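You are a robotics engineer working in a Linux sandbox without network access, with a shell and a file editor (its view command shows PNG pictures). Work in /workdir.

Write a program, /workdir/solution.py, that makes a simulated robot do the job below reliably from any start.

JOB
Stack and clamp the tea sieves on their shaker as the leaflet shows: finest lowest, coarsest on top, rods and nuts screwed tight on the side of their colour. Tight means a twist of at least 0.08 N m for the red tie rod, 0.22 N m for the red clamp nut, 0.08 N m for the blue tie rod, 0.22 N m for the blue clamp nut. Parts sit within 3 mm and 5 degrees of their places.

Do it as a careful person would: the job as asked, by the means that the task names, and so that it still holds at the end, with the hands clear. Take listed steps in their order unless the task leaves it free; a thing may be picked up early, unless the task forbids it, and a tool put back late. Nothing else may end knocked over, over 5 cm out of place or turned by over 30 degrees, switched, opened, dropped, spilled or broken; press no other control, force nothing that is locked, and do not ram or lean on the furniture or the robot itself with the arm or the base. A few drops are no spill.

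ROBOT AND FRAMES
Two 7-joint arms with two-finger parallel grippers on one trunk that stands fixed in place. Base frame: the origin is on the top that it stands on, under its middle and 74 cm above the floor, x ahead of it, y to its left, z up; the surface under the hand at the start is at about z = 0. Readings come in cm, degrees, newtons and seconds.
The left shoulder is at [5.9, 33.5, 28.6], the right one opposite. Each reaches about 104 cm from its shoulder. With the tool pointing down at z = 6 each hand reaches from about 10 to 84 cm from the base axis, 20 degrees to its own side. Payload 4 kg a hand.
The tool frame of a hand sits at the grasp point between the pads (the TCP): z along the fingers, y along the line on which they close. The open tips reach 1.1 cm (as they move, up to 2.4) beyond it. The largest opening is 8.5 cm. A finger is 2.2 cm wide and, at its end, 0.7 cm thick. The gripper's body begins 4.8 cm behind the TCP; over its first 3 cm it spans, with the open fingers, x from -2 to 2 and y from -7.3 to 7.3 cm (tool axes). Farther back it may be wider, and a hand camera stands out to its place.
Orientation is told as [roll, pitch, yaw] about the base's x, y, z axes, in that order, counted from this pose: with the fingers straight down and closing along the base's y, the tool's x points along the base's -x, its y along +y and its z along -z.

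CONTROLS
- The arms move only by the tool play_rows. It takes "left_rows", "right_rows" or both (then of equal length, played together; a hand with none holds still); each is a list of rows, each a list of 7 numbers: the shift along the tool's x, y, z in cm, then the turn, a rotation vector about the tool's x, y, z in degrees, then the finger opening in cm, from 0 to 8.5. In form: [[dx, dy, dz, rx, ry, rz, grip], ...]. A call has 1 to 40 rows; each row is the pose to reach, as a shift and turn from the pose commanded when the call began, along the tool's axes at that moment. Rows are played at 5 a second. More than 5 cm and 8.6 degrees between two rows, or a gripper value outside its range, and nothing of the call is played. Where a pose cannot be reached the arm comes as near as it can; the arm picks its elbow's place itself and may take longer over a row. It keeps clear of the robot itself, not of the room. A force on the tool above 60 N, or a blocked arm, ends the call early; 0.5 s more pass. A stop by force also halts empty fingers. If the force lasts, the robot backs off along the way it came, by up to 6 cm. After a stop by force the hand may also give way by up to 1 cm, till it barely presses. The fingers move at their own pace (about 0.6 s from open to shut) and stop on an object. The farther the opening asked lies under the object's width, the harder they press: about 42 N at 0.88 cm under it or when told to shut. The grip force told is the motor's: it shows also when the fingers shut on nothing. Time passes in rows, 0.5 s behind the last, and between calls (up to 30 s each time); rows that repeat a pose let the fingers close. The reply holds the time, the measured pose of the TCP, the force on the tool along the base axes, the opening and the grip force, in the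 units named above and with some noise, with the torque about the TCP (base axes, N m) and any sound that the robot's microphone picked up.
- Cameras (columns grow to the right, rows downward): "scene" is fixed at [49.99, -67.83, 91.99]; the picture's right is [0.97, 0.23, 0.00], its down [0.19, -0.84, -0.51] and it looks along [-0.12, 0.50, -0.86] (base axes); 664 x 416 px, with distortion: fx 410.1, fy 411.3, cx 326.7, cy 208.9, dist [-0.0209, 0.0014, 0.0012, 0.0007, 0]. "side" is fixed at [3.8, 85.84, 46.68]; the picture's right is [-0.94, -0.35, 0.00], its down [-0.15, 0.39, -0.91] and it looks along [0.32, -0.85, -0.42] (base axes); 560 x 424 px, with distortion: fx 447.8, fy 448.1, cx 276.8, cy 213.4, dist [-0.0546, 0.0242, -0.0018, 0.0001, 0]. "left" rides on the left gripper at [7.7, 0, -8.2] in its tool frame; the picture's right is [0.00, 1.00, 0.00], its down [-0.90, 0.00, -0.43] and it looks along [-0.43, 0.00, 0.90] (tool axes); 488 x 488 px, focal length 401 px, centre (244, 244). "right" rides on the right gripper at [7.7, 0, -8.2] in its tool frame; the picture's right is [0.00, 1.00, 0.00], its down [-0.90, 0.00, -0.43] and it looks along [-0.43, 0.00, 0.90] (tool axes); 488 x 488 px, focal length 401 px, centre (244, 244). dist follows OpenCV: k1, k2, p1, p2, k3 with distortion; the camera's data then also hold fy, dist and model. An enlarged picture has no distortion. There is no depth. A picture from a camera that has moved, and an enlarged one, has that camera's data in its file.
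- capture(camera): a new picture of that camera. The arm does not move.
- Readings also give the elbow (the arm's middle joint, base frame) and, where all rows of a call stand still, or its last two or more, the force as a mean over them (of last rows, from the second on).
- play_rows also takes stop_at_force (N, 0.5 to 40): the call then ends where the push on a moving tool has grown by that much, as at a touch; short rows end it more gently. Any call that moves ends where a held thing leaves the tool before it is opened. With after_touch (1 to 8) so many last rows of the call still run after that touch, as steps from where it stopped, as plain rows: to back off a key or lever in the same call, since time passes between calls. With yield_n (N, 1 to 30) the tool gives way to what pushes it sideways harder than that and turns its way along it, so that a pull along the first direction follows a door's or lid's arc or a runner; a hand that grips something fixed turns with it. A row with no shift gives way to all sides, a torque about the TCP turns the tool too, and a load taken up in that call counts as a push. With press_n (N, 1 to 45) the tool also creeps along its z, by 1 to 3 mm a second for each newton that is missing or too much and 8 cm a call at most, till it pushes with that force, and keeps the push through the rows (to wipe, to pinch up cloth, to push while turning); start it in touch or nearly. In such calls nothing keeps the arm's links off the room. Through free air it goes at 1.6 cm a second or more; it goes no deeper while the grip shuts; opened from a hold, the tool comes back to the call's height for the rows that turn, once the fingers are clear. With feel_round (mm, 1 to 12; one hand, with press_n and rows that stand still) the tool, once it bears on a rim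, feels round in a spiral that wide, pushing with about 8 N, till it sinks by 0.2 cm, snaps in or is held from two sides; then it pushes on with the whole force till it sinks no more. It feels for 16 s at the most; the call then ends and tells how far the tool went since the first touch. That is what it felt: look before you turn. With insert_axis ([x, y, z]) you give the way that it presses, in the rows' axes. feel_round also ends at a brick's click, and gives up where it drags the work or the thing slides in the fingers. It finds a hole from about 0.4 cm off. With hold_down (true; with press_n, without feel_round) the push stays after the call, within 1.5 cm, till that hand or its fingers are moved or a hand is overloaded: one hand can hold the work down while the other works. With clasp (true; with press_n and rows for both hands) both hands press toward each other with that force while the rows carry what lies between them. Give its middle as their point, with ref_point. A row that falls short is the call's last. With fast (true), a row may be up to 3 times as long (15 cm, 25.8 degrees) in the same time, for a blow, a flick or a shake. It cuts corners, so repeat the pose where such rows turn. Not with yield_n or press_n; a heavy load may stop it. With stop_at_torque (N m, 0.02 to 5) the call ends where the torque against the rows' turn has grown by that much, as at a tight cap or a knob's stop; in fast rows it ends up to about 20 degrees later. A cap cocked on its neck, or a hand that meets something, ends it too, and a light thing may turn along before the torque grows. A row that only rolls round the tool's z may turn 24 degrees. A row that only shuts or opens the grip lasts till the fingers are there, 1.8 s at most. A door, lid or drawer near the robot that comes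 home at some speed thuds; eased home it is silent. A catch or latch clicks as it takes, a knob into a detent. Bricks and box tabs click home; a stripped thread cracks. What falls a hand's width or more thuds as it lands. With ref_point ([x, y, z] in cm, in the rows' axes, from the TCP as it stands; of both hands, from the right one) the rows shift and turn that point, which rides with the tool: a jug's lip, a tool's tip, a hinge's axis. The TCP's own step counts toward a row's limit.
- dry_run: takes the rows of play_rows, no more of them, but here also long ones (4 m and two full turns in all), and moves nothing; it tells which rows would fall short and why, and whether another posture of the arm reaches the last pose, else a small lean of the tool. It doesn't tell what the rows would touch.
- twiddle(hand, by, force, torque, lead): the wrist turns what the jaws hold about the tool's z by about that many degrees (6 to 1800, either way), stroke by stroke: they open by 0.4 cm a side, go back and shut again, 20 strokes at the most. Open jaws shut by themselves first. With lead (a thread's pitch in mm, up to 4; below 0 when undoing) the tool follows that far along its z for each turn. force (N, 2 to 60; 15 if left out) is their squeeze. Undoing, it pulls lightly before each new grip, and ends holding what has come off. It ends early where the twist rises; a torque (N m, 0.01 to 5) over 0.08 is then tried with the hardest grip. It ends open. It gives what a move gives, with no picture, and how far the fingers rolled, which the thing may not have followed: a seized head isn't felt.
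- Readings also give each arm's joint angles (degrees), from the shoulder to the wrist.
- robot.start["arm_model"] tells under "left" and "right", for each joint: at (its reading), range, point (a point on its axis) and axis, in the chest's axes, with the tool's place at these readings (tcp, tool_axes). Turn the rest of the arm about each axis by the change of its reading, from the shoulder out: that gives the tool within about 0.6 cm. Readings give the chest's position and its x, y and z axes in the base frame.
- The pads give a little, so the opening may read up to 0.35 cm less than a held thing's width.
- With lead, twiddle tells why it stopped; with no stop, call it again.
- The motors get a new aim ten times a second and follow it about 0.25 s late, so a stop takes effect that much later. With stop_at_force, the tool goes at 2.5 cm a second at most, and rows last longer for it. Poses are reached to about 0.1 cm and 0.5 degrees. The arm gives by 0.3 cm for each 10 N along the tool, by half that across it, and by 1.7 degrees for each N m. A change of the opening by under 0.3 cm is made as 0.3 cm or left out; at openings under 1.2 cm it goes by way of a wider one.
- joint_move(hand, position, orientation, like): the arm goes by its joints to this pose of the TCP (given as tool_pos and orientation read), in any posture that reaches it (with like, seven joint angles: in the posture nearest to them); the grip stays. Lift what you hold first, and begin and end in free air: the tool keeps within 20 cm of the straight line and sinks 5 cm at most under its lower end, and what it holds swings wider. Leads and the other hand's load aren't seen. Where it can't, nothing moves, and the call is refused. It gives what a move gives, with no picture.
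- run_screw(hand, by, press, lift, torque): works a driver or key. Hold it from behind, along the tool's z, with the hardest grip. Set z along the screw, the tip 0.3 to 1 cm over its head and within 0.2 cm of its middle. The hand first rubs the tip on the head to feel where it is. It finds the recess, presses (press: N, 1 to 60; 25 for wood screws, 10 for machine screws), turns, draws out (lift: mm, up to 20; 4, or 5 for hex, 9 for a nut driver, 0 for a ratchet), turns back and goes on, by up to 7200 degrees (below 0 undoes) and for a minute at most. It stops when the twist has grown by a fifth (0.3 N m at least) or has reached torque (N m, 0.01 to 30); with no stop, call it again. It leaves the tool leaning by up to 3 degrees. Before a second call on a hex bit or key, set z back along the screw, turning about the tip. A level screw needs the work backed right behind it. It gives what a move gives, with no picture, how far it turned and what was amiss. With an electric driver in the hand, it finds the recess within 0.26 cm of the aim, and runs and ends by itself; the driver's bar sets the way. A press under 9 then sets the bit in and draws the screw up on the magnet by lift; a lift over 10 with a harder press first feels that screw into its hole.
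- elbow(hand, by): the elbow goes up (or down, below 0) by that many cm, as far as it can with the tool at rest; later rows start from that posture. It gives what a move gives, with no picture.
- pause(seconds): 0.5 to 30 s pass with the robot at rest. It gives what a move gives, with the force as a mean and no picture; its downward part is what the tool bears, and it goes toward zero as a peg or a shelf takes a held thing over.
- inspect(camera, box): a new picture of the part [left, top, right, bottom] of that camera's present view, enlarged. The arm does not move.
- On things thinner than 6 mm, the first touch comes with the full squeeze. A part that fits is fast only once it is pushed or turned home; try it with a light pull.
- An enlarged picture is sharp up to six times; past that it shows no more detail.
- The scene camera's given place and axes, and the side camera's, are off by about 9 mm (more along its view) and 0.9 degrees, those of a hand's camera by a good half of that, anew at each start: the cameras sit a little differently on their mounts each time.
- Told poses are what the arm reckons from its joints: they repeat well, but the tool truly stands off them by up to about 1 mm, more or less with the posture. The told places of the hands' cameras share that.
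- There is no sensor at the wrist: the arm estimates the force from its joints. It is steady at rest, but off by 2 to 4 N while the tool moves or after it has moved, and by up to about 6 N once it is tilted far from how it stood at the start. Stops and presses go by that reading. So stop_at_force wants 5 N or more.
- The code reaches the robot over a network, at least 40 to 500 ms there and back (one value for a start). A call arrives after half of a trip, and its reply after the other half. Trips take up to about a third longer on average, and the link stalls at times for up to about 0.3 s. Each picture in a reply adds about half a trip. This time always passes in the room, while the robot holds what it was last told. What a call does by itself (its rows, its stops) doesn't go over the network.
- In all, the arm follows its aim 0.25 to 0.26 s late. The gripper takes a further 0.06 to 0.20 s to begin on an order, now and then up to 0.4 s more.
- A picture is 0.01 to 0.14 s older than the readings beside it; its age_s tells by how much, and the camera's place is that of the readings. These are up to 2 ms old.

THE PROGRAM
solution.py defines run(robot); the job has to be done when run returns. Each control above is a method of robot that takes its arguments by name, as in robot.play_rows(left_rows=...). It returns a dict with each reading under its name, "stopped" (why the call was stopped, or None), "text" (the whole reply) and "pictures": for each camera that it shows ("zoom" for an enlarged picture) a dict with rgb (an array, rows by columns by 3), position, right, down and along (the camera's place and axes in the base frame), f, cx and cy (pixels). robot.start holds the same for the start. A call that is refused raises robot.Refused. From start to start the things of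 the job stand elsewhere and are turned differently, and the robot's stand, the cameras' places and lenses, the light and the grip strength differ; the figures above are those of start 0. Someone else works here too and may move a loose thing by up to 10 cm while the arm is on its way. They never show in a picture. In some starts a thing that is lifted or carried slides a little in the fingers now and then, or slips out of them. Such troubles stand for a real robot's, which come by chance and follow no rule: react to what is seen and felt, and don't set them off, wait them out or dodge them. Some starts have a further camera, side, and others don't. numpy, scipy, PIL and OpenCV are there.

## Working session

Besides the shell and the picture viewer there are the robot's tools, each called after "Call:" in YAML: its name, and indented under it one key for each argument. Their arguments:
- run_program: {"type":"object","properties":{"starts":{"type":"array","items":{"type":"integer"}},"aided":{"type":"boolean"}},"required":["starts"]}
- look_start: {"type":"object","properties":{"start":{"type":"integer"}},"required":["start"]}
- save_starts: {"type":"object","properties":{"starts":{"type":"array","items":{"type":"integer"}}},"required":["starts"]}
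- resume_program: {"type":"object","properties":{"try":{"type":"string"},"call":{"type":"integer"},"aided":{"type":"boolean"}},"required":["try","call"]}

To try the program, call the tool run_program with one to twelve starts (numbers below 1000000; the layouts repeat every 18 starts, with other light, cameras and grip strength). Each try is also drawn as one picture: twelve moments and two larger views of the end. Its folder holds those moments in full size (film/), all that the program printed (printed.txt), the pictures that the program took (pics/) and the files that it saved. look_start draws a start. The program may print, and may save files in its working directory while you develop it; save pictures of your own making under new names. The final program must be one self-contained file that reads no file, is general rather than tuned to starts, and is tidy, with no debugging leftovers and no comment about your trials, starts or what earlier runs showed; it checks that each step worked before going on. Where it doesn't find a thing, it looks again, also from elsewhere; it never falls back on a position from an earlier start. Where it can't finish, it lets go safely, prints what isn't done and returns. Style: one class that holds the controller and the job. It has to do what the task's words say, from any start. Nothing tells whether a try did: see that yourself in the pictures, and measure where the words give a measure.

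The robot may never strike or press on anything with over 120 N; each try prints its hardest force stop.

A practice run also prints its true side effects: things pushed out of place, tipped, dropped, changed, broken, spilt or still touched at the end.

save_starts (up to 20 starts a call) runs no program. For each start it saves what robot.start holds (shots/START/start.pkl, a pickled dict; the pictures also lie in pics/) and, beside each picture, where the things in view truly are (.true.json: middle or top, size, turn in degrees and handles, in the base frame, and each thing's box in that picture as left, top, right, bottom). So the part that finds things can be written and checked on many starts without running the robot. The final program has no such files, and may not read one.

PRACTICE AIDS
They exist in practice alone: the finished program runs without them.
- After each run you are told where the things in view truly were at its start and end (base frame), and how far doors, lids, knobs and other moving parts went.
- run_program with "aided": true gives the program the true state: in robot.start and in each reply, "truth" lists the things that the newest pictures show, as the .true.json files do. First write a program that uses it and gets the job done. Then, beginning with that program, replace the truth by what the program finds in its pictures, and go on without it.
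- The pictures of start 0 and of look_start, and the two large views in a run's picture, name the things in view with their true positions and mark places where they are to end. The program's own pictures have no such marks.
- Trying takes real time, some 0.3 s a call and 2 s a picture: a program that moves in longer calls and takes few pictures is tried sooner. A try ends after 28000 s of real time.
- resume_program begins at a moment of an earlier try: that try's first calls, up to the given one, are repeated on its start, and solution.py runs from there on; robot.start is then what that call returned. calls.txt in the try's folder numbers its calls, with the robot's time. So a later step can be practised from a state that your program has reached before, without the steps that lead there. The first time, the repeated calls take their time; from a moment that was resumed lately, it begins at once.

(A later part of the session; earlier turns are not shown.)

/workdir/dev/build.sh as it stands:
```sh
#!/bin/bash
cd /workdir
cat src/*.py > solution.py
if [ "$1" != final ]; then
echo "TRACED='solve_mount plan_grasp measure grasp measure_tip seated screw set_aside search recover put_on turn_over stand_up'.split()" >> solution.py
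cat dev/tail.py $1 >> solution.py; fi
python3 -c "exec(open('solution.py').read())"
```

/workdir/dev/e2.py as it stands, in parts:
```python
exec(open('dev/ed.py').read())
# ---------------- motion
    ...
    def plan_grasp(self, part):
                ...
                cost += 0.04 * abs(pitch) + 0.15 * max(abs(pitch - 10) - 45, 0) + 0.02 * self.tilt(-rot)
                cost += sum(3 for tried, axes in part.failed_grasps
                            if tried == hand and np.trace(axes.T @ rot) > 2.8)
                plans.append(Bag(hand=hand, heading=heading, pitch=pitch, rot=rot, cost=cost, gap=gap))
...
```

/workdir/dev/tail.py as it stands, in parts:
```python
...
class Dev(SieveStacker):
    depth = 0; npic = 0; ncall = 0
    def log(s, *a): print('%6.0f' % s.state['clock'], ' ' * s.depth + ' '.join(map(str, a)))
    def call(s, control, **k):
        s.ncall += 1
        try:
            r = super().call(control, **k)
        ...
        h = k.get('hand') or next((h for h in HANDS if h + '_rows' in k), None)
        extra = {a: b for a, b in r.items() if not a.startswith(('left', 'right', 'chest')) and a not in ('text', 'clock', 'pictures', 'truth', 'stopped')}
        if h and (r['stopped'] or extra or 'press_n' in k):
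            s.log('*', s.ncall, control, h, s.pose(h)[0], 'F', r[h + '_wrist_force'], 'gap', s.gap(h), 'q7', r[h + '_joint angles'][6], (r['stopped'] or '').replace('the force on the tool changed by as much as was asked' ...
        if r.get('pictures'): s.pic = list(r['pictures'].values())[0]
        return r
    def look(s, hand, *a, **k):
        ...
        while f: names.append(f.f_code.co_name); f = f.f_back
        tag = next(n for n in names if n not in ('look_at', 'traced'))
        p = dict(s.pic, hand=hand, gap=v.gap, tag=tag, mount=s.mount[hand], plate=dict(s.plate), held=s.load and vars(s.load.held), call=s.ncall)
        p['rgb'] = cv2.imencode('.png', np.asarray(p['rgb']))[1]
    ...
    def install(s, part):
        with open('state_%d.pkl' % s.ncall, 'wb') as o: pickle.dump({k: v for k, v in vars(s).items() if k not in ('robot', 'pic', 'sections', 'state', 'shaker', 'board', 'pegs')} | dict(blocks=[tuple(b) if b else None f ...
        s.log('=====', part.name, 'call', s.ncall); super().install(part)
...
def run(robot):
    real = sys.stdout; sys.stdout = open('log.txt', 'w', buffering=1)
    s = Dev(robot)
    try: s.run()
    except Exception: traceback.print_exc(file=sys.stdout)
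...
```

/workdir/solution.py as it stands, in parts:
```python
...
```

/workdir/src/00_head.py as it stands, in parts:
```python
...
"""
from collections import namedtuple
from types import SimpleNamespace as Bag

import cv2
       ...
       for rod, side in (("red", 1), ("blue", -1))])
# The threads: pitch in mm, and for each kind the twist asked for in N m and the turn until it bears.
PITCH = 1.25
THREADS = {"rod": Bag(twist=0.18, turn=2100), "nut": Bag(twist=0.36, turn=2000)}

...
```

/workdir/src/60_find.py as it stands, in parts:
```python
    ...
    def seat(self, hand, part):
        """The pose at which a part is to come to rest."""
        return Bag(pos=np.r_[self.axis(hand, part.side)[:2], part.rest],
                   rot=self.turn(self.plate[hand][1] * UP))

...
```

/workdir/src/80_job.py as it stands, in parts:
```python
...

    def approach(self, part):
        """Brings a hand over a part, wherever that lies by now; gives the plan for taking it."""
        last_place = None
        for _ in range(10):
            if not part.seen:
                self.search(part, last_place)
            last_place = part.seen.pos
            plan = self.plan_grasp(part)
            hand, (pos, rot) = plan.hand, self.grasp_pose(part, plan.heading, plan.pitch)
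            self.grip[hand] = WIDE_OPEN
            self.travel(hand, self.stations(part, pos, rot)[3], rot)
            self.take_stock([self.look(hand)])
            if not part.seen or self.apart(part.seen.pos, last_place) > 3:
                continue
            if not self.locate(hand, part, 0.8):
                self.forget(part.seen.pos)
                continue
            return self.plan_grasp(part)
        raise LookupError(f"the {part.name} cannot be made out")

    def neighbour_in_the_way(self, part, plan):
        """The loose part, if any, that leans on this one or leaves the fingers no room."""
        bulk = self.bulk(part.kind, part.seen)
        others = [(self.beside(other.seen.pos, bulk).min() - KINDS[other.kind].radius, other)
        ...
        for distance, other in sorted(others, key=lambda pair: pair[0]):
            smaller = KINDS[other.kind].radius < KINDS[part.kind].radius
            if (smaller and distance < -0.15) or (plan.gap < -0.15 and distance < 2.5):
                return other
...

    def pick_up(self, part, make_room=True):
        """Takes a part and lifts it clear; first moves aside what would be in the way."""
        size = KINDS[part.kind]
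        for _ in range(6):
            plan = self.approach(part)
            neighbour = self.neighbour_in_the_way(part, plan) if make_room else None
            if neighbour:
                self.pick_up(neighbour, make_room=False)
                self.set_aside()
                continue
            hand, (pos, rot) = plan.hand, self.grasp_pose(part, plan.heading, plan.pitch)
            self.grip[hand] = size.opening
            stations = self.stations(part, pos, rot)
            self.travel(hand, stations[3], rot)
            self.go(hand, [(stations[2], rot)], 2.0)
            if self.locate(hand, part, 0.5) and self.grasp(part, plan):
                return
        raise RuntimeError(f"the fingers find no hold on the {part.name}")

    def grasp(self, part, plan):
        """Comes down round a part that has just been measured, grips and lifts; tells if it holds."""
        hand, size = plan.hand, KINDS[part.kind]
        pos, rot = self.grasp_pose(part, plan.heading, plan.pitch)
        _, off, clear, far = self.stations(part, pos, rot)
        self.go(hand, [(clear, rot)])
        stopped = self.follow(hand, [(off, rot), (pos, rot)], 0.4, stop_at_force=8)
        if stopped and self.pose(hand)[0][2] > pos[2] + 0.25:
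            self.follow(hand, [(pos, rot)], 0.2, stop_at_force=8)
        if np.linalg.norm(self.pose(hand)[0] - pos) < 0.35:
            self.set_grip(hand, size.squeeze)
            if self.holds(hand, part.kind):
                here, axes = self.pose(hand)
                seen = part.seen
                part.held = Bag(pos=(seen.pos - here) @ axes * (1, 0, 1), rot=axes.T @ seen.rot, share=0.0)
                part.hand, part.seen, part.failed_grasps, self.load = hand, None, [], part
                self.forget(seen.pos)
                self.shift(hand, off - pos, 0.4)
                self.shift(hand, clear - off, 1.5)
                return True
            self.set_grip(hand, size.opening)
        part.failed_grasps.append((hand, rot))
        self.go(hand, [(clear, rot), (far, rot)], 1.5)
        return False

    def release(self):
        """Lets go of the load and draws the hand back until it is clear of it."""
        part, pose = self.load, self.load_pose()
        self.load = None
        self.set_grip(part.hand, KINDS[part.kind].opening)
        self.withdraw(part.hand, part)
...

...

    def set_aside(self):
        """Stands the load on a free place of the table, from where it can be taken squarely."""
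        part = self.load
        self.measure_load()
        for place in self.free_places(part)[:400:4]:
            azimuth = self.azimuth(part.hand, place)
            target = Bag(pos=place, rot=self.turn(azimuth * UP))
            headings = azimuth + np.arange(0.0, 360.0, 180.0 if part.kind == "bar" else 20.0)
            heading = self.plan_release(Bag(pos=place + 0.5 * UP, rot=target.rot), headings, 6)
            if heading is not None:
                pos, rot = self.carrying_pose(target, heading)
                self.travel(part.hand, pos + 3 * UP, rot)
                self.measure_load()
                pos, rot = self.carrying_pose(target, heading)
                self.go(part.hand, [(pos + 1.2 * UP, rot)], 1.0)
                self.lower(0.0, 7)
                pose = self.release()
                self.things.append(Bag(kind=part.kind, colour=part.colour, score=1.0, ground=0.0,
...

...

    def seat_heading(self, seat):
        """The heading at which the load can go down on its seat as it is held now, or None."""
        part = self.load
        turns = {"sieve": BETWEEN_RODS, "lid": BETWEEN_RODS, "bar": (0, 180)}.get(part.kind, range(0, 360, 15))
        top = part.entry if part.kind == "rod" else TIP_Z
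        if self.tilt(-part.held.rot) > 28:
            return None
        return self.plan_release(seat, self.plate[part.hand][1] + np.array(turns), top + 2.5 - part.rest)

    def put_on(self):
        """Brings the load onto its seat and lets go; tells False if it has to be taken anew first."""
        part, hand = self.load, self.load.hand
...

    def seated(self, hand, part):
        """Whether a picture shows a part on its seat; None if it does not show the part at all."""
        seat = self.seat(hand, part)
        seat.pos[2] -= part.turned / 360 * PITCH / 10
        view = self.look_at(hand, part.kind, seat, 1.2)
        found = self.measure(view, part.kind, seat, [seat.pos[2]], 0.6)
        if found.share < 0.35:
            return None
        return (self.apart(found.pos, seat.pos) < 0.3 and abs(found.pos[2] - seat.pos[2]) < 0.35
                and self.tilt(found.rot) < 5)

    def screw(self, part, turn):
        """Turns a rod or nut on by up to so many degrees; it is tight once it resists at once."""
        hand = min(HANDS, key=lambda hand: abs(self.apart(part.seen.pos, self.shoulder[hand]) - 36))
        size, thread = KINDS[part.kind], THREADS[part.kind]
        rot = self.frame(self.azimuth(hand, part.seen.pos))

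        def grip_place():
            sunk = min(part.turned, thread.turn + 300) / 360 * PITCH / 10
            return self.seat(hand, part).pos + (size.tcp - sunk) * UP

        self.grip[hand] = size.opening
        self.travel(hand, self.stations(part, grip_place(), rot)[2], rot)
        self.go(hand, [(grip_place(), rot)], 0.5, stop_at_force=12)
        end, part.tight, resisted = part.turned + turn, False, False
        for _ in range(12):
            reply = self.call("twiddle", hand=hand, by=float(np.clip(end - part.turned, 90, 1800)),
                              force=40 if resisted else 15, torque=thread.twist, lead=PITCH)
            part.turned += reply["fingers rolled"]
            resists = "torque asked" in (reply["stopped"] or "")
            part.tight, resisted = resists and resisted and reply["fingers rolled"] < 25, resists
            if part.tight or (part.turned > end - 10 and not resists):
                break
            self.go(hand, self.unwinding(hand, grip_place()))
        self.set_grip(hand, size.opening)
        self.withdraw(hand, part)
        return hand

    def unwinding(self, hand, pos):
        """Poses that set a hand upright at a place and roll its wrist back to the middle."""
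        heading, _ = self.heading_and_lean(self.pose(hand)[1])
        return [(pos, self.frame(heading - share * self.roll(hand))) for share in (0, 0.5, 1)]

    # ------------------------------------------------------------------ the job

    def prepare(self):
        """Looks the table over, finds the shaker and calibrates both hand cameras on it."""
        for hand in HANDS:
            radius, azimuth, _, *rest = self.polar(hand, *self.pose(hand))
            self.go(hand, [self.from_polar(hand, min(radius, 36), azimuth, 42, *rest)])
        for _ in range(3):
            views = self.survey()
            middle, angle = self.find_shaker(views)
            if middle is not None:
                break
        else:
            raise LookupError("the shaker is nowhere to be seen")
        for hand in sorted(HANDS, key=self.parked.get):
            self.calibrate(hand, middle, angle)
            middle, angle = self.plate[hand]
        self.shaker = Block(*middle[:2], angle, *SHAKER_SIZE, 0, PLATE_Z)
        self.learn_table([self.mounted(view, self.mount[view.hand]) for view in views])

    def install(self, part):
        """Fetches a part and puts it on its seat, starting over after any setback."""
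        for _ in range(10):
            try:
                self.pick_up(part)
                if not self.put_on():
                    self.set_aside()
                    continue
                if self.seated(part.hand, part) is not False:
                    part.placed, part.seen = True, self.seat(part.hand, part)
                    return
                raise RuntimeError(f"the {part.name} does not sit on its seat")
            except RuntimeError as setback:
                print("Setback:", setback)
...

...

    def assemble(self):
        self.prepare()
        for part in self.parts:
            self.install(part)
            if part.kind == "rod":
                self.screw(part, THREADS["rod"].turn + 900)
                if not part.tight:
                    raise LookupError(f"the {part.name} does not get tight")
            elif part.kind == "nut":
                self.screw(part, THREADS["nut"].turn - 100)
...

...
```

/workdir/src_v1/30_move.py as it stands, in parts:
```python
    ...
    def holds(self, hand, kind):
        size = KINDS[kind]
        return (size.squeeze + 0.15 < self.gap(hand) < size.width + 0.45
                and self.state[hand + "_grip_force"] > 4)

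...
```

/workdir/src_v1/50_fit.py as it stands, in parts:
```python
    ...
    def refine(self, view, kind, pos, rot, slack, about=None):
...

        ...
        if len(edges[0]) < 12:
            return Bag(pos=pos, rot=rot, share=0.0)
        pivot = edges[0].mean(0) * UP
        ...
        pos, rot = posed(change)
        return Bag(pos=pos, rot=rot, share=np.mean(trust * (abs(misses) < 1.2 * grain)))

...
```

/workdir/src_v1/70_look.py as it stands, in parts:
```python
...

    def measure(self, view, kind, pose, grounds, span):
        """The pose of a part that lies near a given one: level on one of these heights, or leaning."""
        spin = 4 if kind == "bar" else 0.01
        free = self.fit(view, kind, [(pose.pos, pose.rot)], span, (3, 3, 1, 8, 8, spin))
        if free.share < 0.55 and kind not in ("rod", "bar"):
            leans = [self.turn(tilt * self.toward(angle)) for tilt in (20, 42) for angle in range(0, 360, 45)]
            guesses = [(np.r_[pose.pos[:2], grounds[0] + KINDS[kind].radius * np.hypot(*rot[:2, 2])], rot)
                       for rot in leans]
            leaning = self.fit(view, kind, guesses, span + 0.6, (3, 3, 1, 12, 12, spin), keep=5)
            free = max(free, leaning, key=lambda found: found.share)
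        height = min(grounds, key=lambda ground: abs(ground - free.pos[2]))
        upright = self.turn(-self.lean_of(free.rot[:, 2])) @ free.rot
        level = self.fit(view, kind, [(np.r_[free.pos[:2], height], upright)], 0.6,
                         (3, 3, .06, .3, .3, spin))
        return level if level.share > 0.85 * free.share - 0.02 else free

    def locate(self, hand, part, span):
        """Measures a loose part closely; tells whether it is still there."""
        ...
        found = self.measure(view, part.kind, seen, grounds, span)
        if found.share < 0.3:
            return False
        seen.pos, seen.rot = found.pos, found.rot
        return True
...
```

```bash
cd /workdir && cat > dev/e3.py <<'EOF'
exec(open('dev/ed.py').read())
rep('''# The threads: pitch in mm, and for each kind the twist asked for in N m and the turn until it bears.''',
    '''# The threads: pitch in mm; for each kind the twist needed and the twist applied, in N m, and the
# turn until it bears.''')
rep('''{"rod": Bag(twist=0.18, turn=2100), "nut": Bag(twist=0.36, turn=2000)}''','''{"rod": Bag(needed=0.08, twist=0.15, turn=2100), "nut": Bag(needed=0.22, twist=0.33, turn=2000)}''')
rep('''from collections import namedtuple
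''','''from collections import namedtuple
from itertools import permutations
''')
rep('''return Bag(pos=pos, rot=rot, share=0.0)''','''return Bag(pos=pos, rot=rot, share=0.0, size=0)''',2)
rep('''(abs(misses) < 1.2 * grain)))''','''(abs(misses) < 1.2 * grain)), size=len(trust))''')
meth('fit','''
    def fits(self, view, kind, guesses, span, slack, keep):
        """The poses of a part that the most promising of several guessed poses lead to."""
        starts = [(*self.slide(view, kind, pos, rot, span), pos, rot) for pos, rot in guesses]
        for _, shifted, pos, rot in sorted(starts, key=lambda start: -start[0])[:keep]:
            if kind != "rod" and slack[2] < slack[0]:
                shifted = self.cast(view, self.project(view, shifted[None]), pos[2])[0]
            yield self.refine(view, kind, shifted, rot, slack, about=pos)

    def fit(self, view, kind, guesses, span, slack, keep=3):
        return max(self.fits(view, kind, guesses, span, slack, keep), key=lambda found: found.share)

    @staticmethod
    def shrunk(view, factor):
        """A coarser copy of a view."""
        side = int(len(view.rgb) * np.clip(factor, 0.1, 1))
        lens = view.lens.copy()
        lens[:2] = (lens[:2] + (0, 0, 0.5)) * side / len(view.rgb) - (0, 0, 0.5)
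        return Bag(rgb=cv2.resize(view.rgb, (side, side), interpolation=cv2.INTER_AREA), lens=lens,
                   **{key: vars(view)[key] for key in ("gap", "tool_pos", "tool_rot", "eye", "axes")})

    def fit_roughly(self, view, kind, guesses, span):
        """The best pose that very rough guesses lead to, on ever finer copies of the view."""
        scale = view.lens[0, 0] / np.linalg.norm(guesses[0][0] - view.eye)
        fineness = 7 if kind in ("rod", "bar") else 20 / KINDS[kind].radius
        for keep, kept in ((16, 6), (6, 3), (3, 1)):
            found = sorted(self.fits(self.shrunk(view, fineness / scale), kind, guesses, span,
                                     (4, 4, 2, 20, 20, 20), keep),
                           key=lambda pose: -pose.share * pose.size ** 0.4)
            guesses, span, fineness = [(pose.pos, pose.rot) for pose in found[:kept]], 0.2, 2.2 * fineness
        return found[0]
''')
meth('survey','''
    def lookouts(self):
        """Takes the hands from one vantage point to the next, each time to somewhat different ones."""
        turn, farther = ((0, 0), (-12, 10), (-24, -5))[self.surveys % 3]
        self.surveys += 1
        for hand in sorted(HANDS, key=self.parked.get):
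            self.grip[hand] = WIDE_OPEN
            for radius, azimuth, roll, lean in LOOKOUTS:
                self.travel(hand, *self.from_polar(hand, radius + farther, (azimuth + turn) * OUTWARD[hand],
                                                   45.5, roll * OUTWARD[hand], 0, lean, 0))
                yield hand

    def lookouts_over(self, place):
        """Takes a hand over a place and turns its camera to one side after another."""
        hand = min(HANDS, key=lambda hand: abs(self.apart(place, self.shoulder[hand]) - 40))
        radius = np.clip(self.apart(place, self.shoulder[hand]), 22, 55)
        self.grip[hand] = WIDE_OPEN
        for roll in (0, 110, -110):
            self.travel(hand, *self.from_polar(hand, radius, self.azimuth(hand, place), 35, roll, 0, 0, 0))
            yield hand
''')
meth('measure','''
    def measure(self, view, kind, pose, grounds, span):
        """The pose of a part near a given one: resting squarely on one of these heights, or leaning."""
        spin = 4 if kind == "bar" or self.tilt(pose.rot) > 20 else 0.01
        free = self.fit(view, kind, [(pose.pos, pose.rot)], span, (3, 3, 1, 8, 8, spin))
        if free.share < 0.55 and kind not in ("rod", "bar"):
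            rough = self.fit_roughly(view, kind, self.postures(kind, self.middle(kind, pose)), span + 0.6)
            other = self.refine(view, kind, rough.pos, rough.rot, (3, 3, 1, 8, 8, 8))
            free = max(free, other, key=lambda found: found.share)
        tilt = self.tilt(free.rot) + 1e-9
        square = Bag(rot=self.turn(self.lean_of(free.rot[:, 2]) * (90 * round(tilt / 90) / tilt - 1)) @ free.rot)
        square.pos = self.middle(kind, free) - KINDS[kind].height / 2 * square.rot[:, 2]
        height = min(grounds, key=lambda ground: abs(ground - self.underside(kind, square)))
        square.pos[2] += height - self.underside(kind, square)
        square = self.fit(view, kind, [(square.pos, square.rot)], 0.6, (3, 3, .06, .3, .3, spin))
        return square if square.share > 0.85 * free.share - 0.02 else free
''')
rep('''        if found.share < 0.3:
            return False
        seen.pos''','''        if found.share < 0.4:
            return False
        seen.pos''')
rep('''        size = KINDS[kind]
        return self.look(hand, pose.pos + size.height / 2 * pose.rot[:, 2], 1.1 * size.radius + margin)''','''        return self.look(hand, self.middle(kind, pose), 1.1 * KINDS[kind].radius + margin)''')
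meth('search','')
open('src/75_search.py','w').write('''
    # ------------------------------------------------------------------ searching

    def painted(self, view, colour):
        """Which pixels of a view may belong to a part of this colour."""
        rgb = cv2.GaussianBlur(view.rgb, (0, 0), 1.0)
        tint, shine = self.tint(rgb), rgb.mean(-1)
        if colour in HUES:
            mask = self.coloured(tint, colour) > 0.4
        elif colour == "black":
            mask = (abs(tint) < 0.25) & (shine < np.median(shine))
        else:
            mask = abs(tint) < 0.5
        return mask & (self.bare_table(view) == 0)

    def silhouette(self, view, blocks, margin):
        """Which pixels of a view these blocks cover, each widened by a margin."""
        mask, round_it = np.zeros(view.rgb.shape[:2], np.uint8), self.toward(np.arange(10.0, 360.0, 20.0))
        for x, y, angle, long, wide, radius, top in blocks:
            rim = np.sign(round_it) * (long, wide, 0) + (radius + margin) * round_it
            rim = rim @ self.turn(angle * UP).T + (x, y, 0)
            corners = np.concatenate([rim + height * UP for height in np.linspace(0, top + margin, 6)])
            corners = corners[(corners - view.eye) @ view.axes[:, 2] > 2]
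            if len(corners):
                cv2.fillConvexPoly(mask, cv2.convexHull(np.int32(self.project(view, corners))), 1)
        return mask > 0

    def strange_spots(self, view, part):
        """The places at which a view shows a part's colour although nothing is known to be there."""
        known = [block for block in self.obstacles(part)
                 if part.colour == "steel" or block not in (self.board, self.shaker)]
        known += [Block(*self.axis(view.hand, side)[:2], 0, 0, 0, MARK_RADIUS, PLATE_Z) for side in (1, -1)]
        mask = self.painted(view, part.colour) & ~self.silhouette(view, known, 0.6)
        pixels = np.argwhere(mask)[:, ::-1]
        places = self.cast(view, pixels, 1.2)
        for block in self.grounds()[1:3]:
            higher = self.cast(view, pixels, block.top + 1.2)
            places = np.where(self.beside(higher, [block]) < 0, higher, places)
        kept = self.in_sight(view, places) & (self.room(places) > -2) & (self.apart(places, view.eye) < 55)
        mask[mask] = kept
        labels = ndimage.label(ndimage.binary_dilation(mask, iterations=2))[0][mask]
        spots = []
        for label in np.unique(labels):
            blob = places[kept][labels == label]
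            middle = (blob.min(0) + blob.max(0)) / 2
            area = len(blob) * (np.linalg.norm(middle - view.eye) / view.lens[0, 0]) ** 2
            if (8 if part.colour == "steel" else 1) < area < 12 * KINDS[part.kind].radius ** 2 + 60:
                spots.append(middle)
        return sorted(spots, key=lambda spot: self.apart(spot, view.tool_pos))[:6]

    def postures(self, kind, middle):
        """Poses with their middle at a place, spread over all the ways in which a part may lie."""
        if kind == "bar":
            rots = [self.turn(angle * UP) @ self.turn((0, tilt, 0))
                    for angle in range(0, 180, 8) for tilt in (0, -18, 18)]
        else:
            rots = [self.turn(tilt * self.toward(angle)) for tilt in np.linspace(0, 180, 9)
                    for angle in np.linspace(0, 360, 1 + int(15 * np.sin(np.radians(tilt))), endpoint=False)]
        return [(middle - KINDS[kind].height / 2 * rot[:, 2], rot) for rot in rots]

    def hunches(self, view, part):
        """Places where a fallen part may lie, each with the poses that it may have there."""
        spots = self.strange_spots(view, part)
        upright = [pose for pose in (part.seen, self.seat(view.hand, part)) if pose]
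        if part.kind != "rod":
            middles = [self.middle(part.kind, pose) for pose in upright]
            middles += [spot for spot in spots if np.linalg.norm(middles - spot, axis=1).min() > 1.5]
            return [(middle, self.postures(part.kind, middle)) for middle in middles]
        lying = []
        for foot, sleeve in permutations(spots, 2):
            if 7.5 < np.linalg.norm(sleeve - foot) < 12:
                rot = self.turn(self.lean_of((sleeve - foot) / np.linalg.norm(sleeve - foot)))
                lying.append(Bag(pos=(foot + sleeve) / 2 - 6.9 * rot[:, 2], rot=rot))
        return [(self.middle("rod", pose), [(pose.pos, pose.rot)]) for pose in upright + lying]

    def examine(self, hand, part, middle, guesses):
        """The pose of a fallen part in an enlarged picture; its share is 0 if it is something else."""
        extent = 9.0 if part.kind in ("rod", "bar") else KINDS[part.kind].radius
        span = 1 + 0.5 * KINDS[part.kind].radius
        view = self.look(hand, middle, extent + span + 0.5)
        rough = self.fit_roughly(view, part.kind, guesses, span)
        found = self.measure(view, part.kind, rough, [self.ground_under(part, rough)], 0.3)
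        covered = self.silhouette(view, self.bulk(part.kind, found), 0.0)
        twins = [other.seen.pos for other in self.parts if other.placed and other.size.radius == extent]
        if (self.underside(part.kind, found) < self.ground_under(part, found) - 1.5
                or any(np.linalg.norm(found.pos - twin) < 1 for twin in twins)
                or part.colour in HUES and (self.painted(view, part.colour) & covered).sum() < 500):
            found.share = 0.0
        return found

    def track_down(self, view, part):
        """Looks closely wherever a view hints at a part that has gone astray, and notes the best find."""
        finds = [self.examine(view.hand, part, middle, guesses) for middle, guesses in self.hunches(view, part)
                 if self.in_sight(view, middle, border=25)]
        best = max(finds, key=lambda found: found.share, default=None)
        if part.seen:
            self.forget(part.seen.pos)
        if best and best.share > 0.5:
            self.note(part, best)

    def search(self, part):
        """Looks for a part: round the place where it was last, and then all over the table."""
        def sighted(view):
            self.take_stock([view])
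            if part.astray:
                self.track_down(view, part)
            return part.seen and part.seen.score > (0.99 if part.astray else 0.5)

        for _ in range(4):
            if part.last_place is not None:
                if any(sighted(self.look(hand)) for hand in self.lookouts_over(part.last_place)):
                    return
            views = []
            for hand in self.lookouts():
                views.append(self.look(hand))
                if part.astray and sighted(views[-1]):
                    return
            self.learn_table(views)
            if part.seen and part.seen.score > 0.35:
                return
            part.astray = True
        raise LookupError(f"the {part.name} is nowhere to be seen")
''')
meth('approach','''
    def approach(self, part):
        """Brings a hand near a part, wherever that lies by now, and plans how to take it."""
        for _ in range(10):
            if not part.seen:
                self.search(part)
            part.last_place = self.middle(part.kind, part.seen)
            plan = part.plan = self.plan_grasp(part)
            hand, (pos, rot) = plan.hand, self.grasp_pose(part, plan.heading, plan.pitch)
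            self.grip[hand] = WIDE_OPEN
            self.travel(hand, self.stations(part, pos, rot)[3], rot)
            if not part.astray:
                self.take_stock([self.look(hand)])
                if not part.seen or self.apart(part.seen.pos, part.last_place) > 3:
                    continue
            if self.locate(hand, part, 0.8):
                part.plan = self.plan_grasp(part)
                return
            part.failed_grasps.append(plan)
            self.forget(part.seen.pos)
            part.seen = None
        raise LookupError(f"the {part.name} cannot be made out")
''')
rep('''                cost += sum(3 for tried, axes in part.failed_grasps
                            if tried == hand and np.trace(axes.T @ rot) > 2.8)''','''                cost += sum(3 for tried in part.failed_grasps
                            if tried.hand == hand and np.trace(tried.rot.T @ rot) > 2.8)''')
rep('''def neighbour_in_the_way(self, part, plan):''','''def neighbour_in_the_way(self, part):''')
rep('''            smaller = KINDS[other.kind].radius < KINDS[part.kind].radius
            if (smaller and distance < -0.15) or (plan.gap < -0.15 and distance < 2.5):''','''            on_top = distance < -0.15 and other.size.radius < part.size.radius and not part.astray
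            if on_top or (part.plan.gap < -0.15 and -0.15 < distance < 2.5):''')
meth('pick_up','''
    def pick_up(self, part, make_room=True):
        """Takes a part and lifts it clear; first moves aside what would be in the way."""
        for _ in range(6):
            self.approach(part)
            neighbour = self.neighbour_in_the_way(part) if make_room else None
            if neighbour:
                self.pick_up(neighbour, make_room=False)
                self.set_aside()
                continue
            plan = part.plan
            pos, rot = self.grasp_pose(part, plan.heading, plan.pitch)
            stations = self.stations(part, pos, rot)
            self.grip[plan.hand] = part.size.opening
            self.travel(plan.hand, stations[3], rot)
            self.go(plan.hand, [(stations[2], rot)], 2.0)
            if self.locate(plan.hand, part, 0.5) and self.grasp(part, plan):
                return
            part.failed_grasps.append(plan)
        raise RuntimeError(f"the fingers find no hold on the {part.name}")
''')
meth('grasp','''
    def grasp(self, part, plan):
        """Comes down round a part that has just been measured, grips and lifts; tells if it holds."""
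        hand, size, seen = plan.hand, part.size, part.seen
        ways = [self.grasp_pose(part, *way) for way in self.grasp_ways(part)]
        pos, rot = max(ways, key=lambda pose: np.trace(pose[1].T @ plan.rot))
        if self.tilt(seen.rot) < TIPPED:
            pos, rot = self.grasp_pose(part, self.heading_and_lean(rot)[0] if part.kind == "bar" else plan.heading, plan.pitch)
        if np.trace(rot.T @ plan.rot) < 2.9:
            return False
        _, off, clear, far = self.stations(part, pos, rot)
        self.go(hand, [(clear, rot)])
        stopped = self.follow(hand, [(off, rot), (pos, rot)], 0.4, stop_at_force=8)
        if stopped and self.pose(hand)[0][2] > pos[2] + 0.25:
            self.follow(hand, [(pos, rot)], 0.2, stop_at_force=8)
        if np.linalg.norm(self.pose(hand)[0] - pos) < 0.35:
            self.set_grip(hand, size.squeeze)
            if self.holds(hand, size):
                here, axes = self.pose(hand)
                part.held = Bag(pos=(seen.pos - here) @ axes * (1, 0, 1), rot=axes.T @ seen.rot, share=0.0)
                part.hand, part.seen, part.plan, part.failed_grasps, self.load = hand, None, None, [], part
                self.forget(seen.pos)
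                self.shift(hand, off - pos, 0.4)
                self.shift(hand, 3 * UP, 1.5)
                return True
            self.set_grip(hand, size.opening)
        self.go(hand, [(clear, rot), (far, rot)], 1.5)
        return False
''')
rep('''self.set_grip(part.hand, KINDS[part.kind].opening)''','''self.set_grip(part.hand, part.size.opening)''')
meth('set_aside','''
    def set_aside(self):
        """Puts the load on a free place of the table, from where it can be taken more squarely."""
        part = self.load
        self.measure_load()
        target, heading, tilt = self.plan_set_down()
        pos, rot = self.resting_pose(target, heading, tilt)
        self.travel(part.hand, pos + 4 * UP, rot)
        self.measure_load()
        pos, rot = self.resting_pose(target, heading, tilt)
        self.go(part.hand, [(pos + 1.2 * UP, rot)], 1.0)
        self.shift(part.hand, -1.8 * UP, 0.2, stop_at_force=6)
        pose = self.release()
        part.astray, part.last_place = tilt > 0, target.pos
        if not part.astray:
            self.note(part, Bag(pos=pose.pos * (1, 1, 0), rot=target.rot))
''')
meth('seat_heading','''
    def seat_heading(self, seat):
        """The heading at which the load can go down on its seat as it is held now, or None."""
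        part = self.load
        if part.size is RIM_GRIP or (part.kind != "rod" and self.tilt(-part.held.rot) > 28):
            return None
        turns = {"sieve": BETWEEN_RODS, "lid": BETWEEN_RODS, "bar": (0, 180)}.get(part.kind, range(0, 360, 15))
        headings = self.plate[part.hand][1] + np.array(turns)
        rise = (part.entry if part.kind == "rod" else TIP_Z) + 2.5 - part.rest
        return self.plan_release(headings, [self.carrying_pose(seat, heading) for heading in headings], rise)[0]
''')
meth('seated','''
    def seated(self, hand, part):
        """Whether a picture, from where the hand is or from higher up, shows a part on its seat."""
        seat = self.seat(hand, part)
        for rise in (0, 4, 4):
            if rise:
                self.shift(hand, rise * UP)
            found = self.measure(self.look_at(hand, part.kind, seat, 1.2), part.kind, seat, [seat.pos[2]], 0.6)
            if (found.share > 0.4 and self.apart(found.pos, seat.pos) < 0.3
                    and abs(found.pos[2] - seat.pos[2]) < 0.35 and self.tilt(found.rot) < 5):
                return True
        return False
''')
rep('''        """The pose at which a part is to come to rest."""
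        return Bag(pos=np.r_[self.axis(hand, part.side)[:2], part.rest],''','''        """The pose at which a part is to rest, as far as it has been screwed on."""
        sunk = min(part.turned, 2250) / 360 * PITCH / 10
        return Bag(pos=np.r_[self.axis(hand, part.side)[:2], part.rest - sunk],''')
meth('screw','''
    def screw(self, part, turn):
        """Turns a rod or nut on by up to so many degrees, and notes whether it is tight then."""
        hand = min(HANDS, key=lambda hand: abs(self.apart(part.seen.pos, self.shoulder[hand]) - 36))
        size, thread = part.size, THREADS[part.kind]
        pos, rot = self.seat(hand, part).pos + size.tcp * UP, self.frame(self.azimuth(hand, part.seen.pos))
        self.grip[hand] = size.opening
        self.travel(hand, self.stations(part, pos, rot)[2], rot)
        self.go(hand, [(pos, rot)], 0.5, stop_at_force=12)
        end, part.tight = part.turned + turn, False
        for _ in range(8):
            reply = self.call("twiddle", hand=hand, by=float(np.clip(end - part.turned, 90, 1800)),
                              force=15, torque=thread.twist, lead=PITCH)
            part.turned += reply["fingers rolled"]
            self.go(hand, self.unwinding(hand, self.seat(hand, part).pos + size.tcp * UP))
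            if reply["stopped"] or part.turned > thread.turn + 450:
                part.tight = self.twist_borne(hand, part) > 1.25 * thread.needed
            if part.tight or part.turned > end - 10:
                break
        self.withdraw(hand, part)
        part.tight = part.tight and self.seated(hand, part)

    def twist_borne(self, hand, part):
        """Turns a part on with the hardest grip, and measures the twist against the idle wrist's."""
        def roll_on(angle, **options):
            pos, rot = self.pose(hand)
            self.play(hand, [(pos, rot @ self.turn(step * UP)) for step in range(1, angle + 1)], **options)
            return self.state[hand + "_wrist_torque"][2]

        idle = roll_on(6)
        self.set_grip(hand, 0.0)
        loaded = roll_on(30, stop_at_torque=THREADS[part.kind].twist)
        self.set_grip(hand, part.size.opening)
        return abs(loaded - idle)
''')
rep('''            views = self.survey()
''','''            views = [self.look(hand) for hand in self.lookouts()]
''')
meth('install','''
    def install(self, part):
        """One go at fetching a part and putting it on its seat; tells whether it sits there."""
        if self.load:
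            self.set_aside()
        self.pick_up(part)
        if not self.put_on():
            return False
        part.astray, part.last_place = True, self.seat(part.hand, part).pos
        if self.seated(part.hand, part):
            part.placed, part.seen = True, self.seat(part.hand, part)
        return part.placed
''')
meth('recover','''
    def run_down(self, part):
        """Screws a rod in tight, or a nut down until it nearly bears; tells whether that is done."""
        thread = THREADS[part.kind]
        if part.kind == "rod":
            self.screw(part, max(thread.turn - part.turned, 0) + 600)
            return part.tight
        self.screw(part, thread.turn - 100 - part.turned)
        return part.tight or part.turned > thread.turn - 200
''')
meth('clamp','''
    def clamp(self):
        """Tightens the nuts by turns, a little at a time, until neither gives any more."""
        nuts = [part for part in self.parts if part.kind == "nut"]
        for _ in range(6):
            before = [nut.turned for nut in nuts]
            for nut in nuts:
                self.screw(nut, 140)
            if all(nut.tight and nut.turned < turned + 40 for nut, turned in zip(nuts, before)):
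                break
        return all(nut.tight for nut in nuts)

    @staticmethod
    def persist(aim, tries, step, *arguments):
        """Repeats a step until it has worked, starting it over after any setback."""
        for _ in range(tries):
            try:
                if step(*arguments):
                    return
            except RuntimeError as setback:
                print("Setback:", setback)
        raise LookupError(f"could not {aim}")
''')
meth('assemble','''
    def assemble(self):
        self.persist("find the shaker", 4, self.prepare)
        for part in self.parts:
            self.persist(f"put on the {part.name}", 12, self.install, part)
            if part.kind in THREADS:
                self.persist(f"screw down the {part.name}", 4, self.run_down, part)
        self.persist("tighten the nuts", 3, self.clamp)
''')
meth('prepare','''
    def prepare(self):
        """Looks the table over and calibrates both hand cameras on the shaker, if that is found."""
        for hand in HANDS:
            radius, azimuth, _, *rest = self.polar(hand, *self.pose(hand))
            self.go(hand, [self.from_polar(hand, min(radius, 38), azimuth, 40, *rest)])
        views = [self.look(hand) for hand in self.lookouts()]
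        middle, angle = self.find_shaker(views)
        if middle is None:
            return False
        for hand in sorted(HANDS, key=self.parked.get):
            self.calibrate(hand, middle, angle)
            middle, angle = self.plate[hand]
        self.shaker = Block(*middle[:2], angle, *SHAKER_SIZE, 0, PLATE_Z)
        self.learn_table([self.mounted(view, self.mount[view.hand]) for view in views])
        return True
''')
meth('run','''
    def finish(self):
        """Puts down whatever is still held and takes both hands clear of the work."""
        if self.load:
            self.set_aside()
        for hand in sorted(HANDS, key=self.parked.get):
            self.park(hand)
        return True

    def run(self):
        for stage in (self.assemble, lambda: self.persist("clear the hands", 3, self.finish)):
            try:
                stage()
            except LookupError as trouble:
                print("Stopped:", trouble)
        undone = [part.name + (" (not tight)" if part.placed else "")
                  for part in self.parts if not (part.placed and part.tight)]
        print("Not done: " + ", ".join(undone) if undone else "The sieves are stacked and clamped.")
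''')
EOF
python3 dev/e3.py; tail -8 src/80_job.py
python3 - <<'EOF'
t=open('/workdir/dev/tail.py').read()
t=t.replace("a not in ('text', 'clock', 'pictures', 'truth', 'stopped')","not a.startswith(('stopped', 'stops so')) and a not in ('text', 'clock', 'pictures', 'truth')")
t=t.replace("        if r.get('pictures')","""        for l in r['text'].split('\\n'):
            if 'out of reach' in l: s.log('!', s.ncall, l, r[h + '_joint angles'], s.pose(h)[0])
        if h and s.joints_log: print(s.ncall, control[:5], h[0], r[h + '_joint angles'], s.pose(h)[0].round(0), file=s.joints_log)
        if control == 'joint_move': s.log('joint_move', h, before, '->', r[h + '_joint angles'], '%.1f s' % (r['clock'] - t0))
        if r.get('pictures')""")
t=t.replace("        s.ncall += 1\n","        s.ncall += 1; t0 = s.state['clock']; before = s.state.get(str(k.get('hand')) + '_joint angles')\n")
t=t.replace("ncall = 0\n","ncall = 0; joints_log = None\n").replace("    s = Dev(robot)\n","    s = globals().get('Extra', Dev)(robot); s.joints_log = open('joints.txt', 'w', buffering=1)\n")
t=t.replace("if k not in ('robot',","if k not in ('joints_log', 'robot',").replace("('look_at', 'traced')","('look_at', 'traced', '<genexpr>', '<listcomp>')")
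t=t.replace("call=s.ncall)","call=s.ncall, args=a)")
open('/workdir/dev/tail.py','w').write(t)
t=open('/workdir/dev/build.sh').read()
t=t.replace("recover put_on turn_over stand_up","put_on twist_borne plan_set_down note strange_spots fit_roughly")
open('/workdir/dev/build.sh','w').write(t)
EOF
cat > dev/x_moves.py <<'EOF'
class Extra(Dev):
    def assemble(s):
        s.prepare()
        for part in s.parts:
            s.log('=====', part.name, 'call', s.ncall)
            try:
                if not part.seen: continue
                plan = s.plan_grasp(part); pos, rot = s.grasp_pose(part, plan.heading, plan.pitch); st = s.stations(part, pos, rot)
                s.grip[plan.hand] = part.size.opening
                s.travel(plan.hand, st[3], rot); s.go(plan.hand, [(st[2], rot)])
                if s.serves(plan.hand, part):
                    p = s.axis(plan.hand, part.side) + 23 * UP
                    s.travel(plan.hand, p, s.frame(s.azimuth(plan.hand, p)))
            except RuntimeError as e: s.log('Setback', e)
EOF
dev/build.sh dev/x_moves.py; sed -i 's/s.plan_release(/s.plan_release_old(/' dev/t2.py; python3 - <<'EOF'
import os; os.chdir('/workdir')
exec(open('dev/lv.py').read())
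s=blank()
for h in HANDS:
    print(s.wrist_angles(h,*s.pose(h)), s.state[h+'_joint angles'], s.roll(h), s.twist(h))
    print(s.wrist_angles(h,*s.from_polar(h,31.4,25*OUTWARD[h],40,30,0,0,0)), s.wrist_angles(h,*s.from_polar(h,45,0,3,90,60,0,0)))
    pos,rot=s.from_polar(h,31.4,25*OUTWARD[h],40,0,0,0,0); print(pos,Rotation.from_matrix(rot@s.frame(180.).T).as_euler('xyz',degrees=True), s.wrap(25*OUTWARD[h]+180))
EOF
```

```text
                print("Stopped:", trouble)
        undone = [part.name + (" (not tight)" if part.placed else "")
                  for part in self.parts if not (part.placed and part.tight)]
        print("Not done: " + ", ".join(undone) if undone else "The sieves are stacked and clamped.")


def run(robot):
    SieveStacker(robot).run()
[   0.     72.88 -158.21] [-11.0, 16.6, -42.6, 93.9, 11.6, 74.1, 146.4] -146.4 42.6
[ 0.  90.4 30. ] [-50.15  75.81 156.31]
[34.46 46.26 40.  ] [   0.    0. -155.] -155.0
[  0.    77.56 152.72] [-0.7, 21.1, -40.3, 84.7, 13.7, 79.1, 139.8] 139.8 40.3
[ 0.  90.4 30. ] [-50.15  75.81 156.31]
[ 34.46 -46.28  40.  ] [  0.   0. 155.] 155.0
```

```bash
cd /workdir && ls && ls src dev runs | head -120 && wc -l src/*.py solution.py && cat dev/build.sh
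```

```text
dev
pics
runs
shots
solution.py
src
src_v1
start0
dev:
base.py
build.sh
cases.py
data.py
e1.py
e2.py
e3.py
ed.py
layouts.json
lv.py
m.png
mont.py
mv.py
off.py
pk.py
scenes0.png
scenes1.png
scenes2.png
t.py
t2.py
t3.py
tail.py
tw.py
v1.py
v2.py
x_moves.py

runs:
002_start0
003_start0
004_start0
006_start8
006_start9
007_start0
007_start1
007_start13
007_start4
007_start7
007_start8
008_start0
009_start0
010_start0
011_start0
012_start0
013_start0
013_start4
013_start8
014_start1
014_start10
014_start11
014_start12
014_start14
014_start15
014_start2
014_start3
014_start5
014_start6
014_start7
014_start9
015_start10
016_start11

src:
00_head.py
10_init.py
20_geom.py
30_move.py
40_plan.py
50_fit.py
60_find.py
70_look.py
75_search.py
80_job.py
   123 src/00_head.py
    25 src/10_init.py
    71 src/20_geom.py
   149 src/30_move.py
   183 src/40_plan.py
   262 src/50_fit.py
   362 src/60_find.py
   130 src/70_look.py
   122 src/75_search.py
   319 src/80_job.py
  1840 solution.py
  3586 total
#!/bin/bash
cd /workdir
cat src/*.py > solution.py
if [ "$1" != final ]; then
echo "TRACED='solve_mount plan_grasp measure grasp measure_tip seated screw set_aside search put_on twist_borne plan_set_down note strange_spots fit_roughly'.split()" >> solution.py
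cat dev/tail.py $1 >> solution.py; fi
python3 -c "exec(open('solution.py').read())"
```

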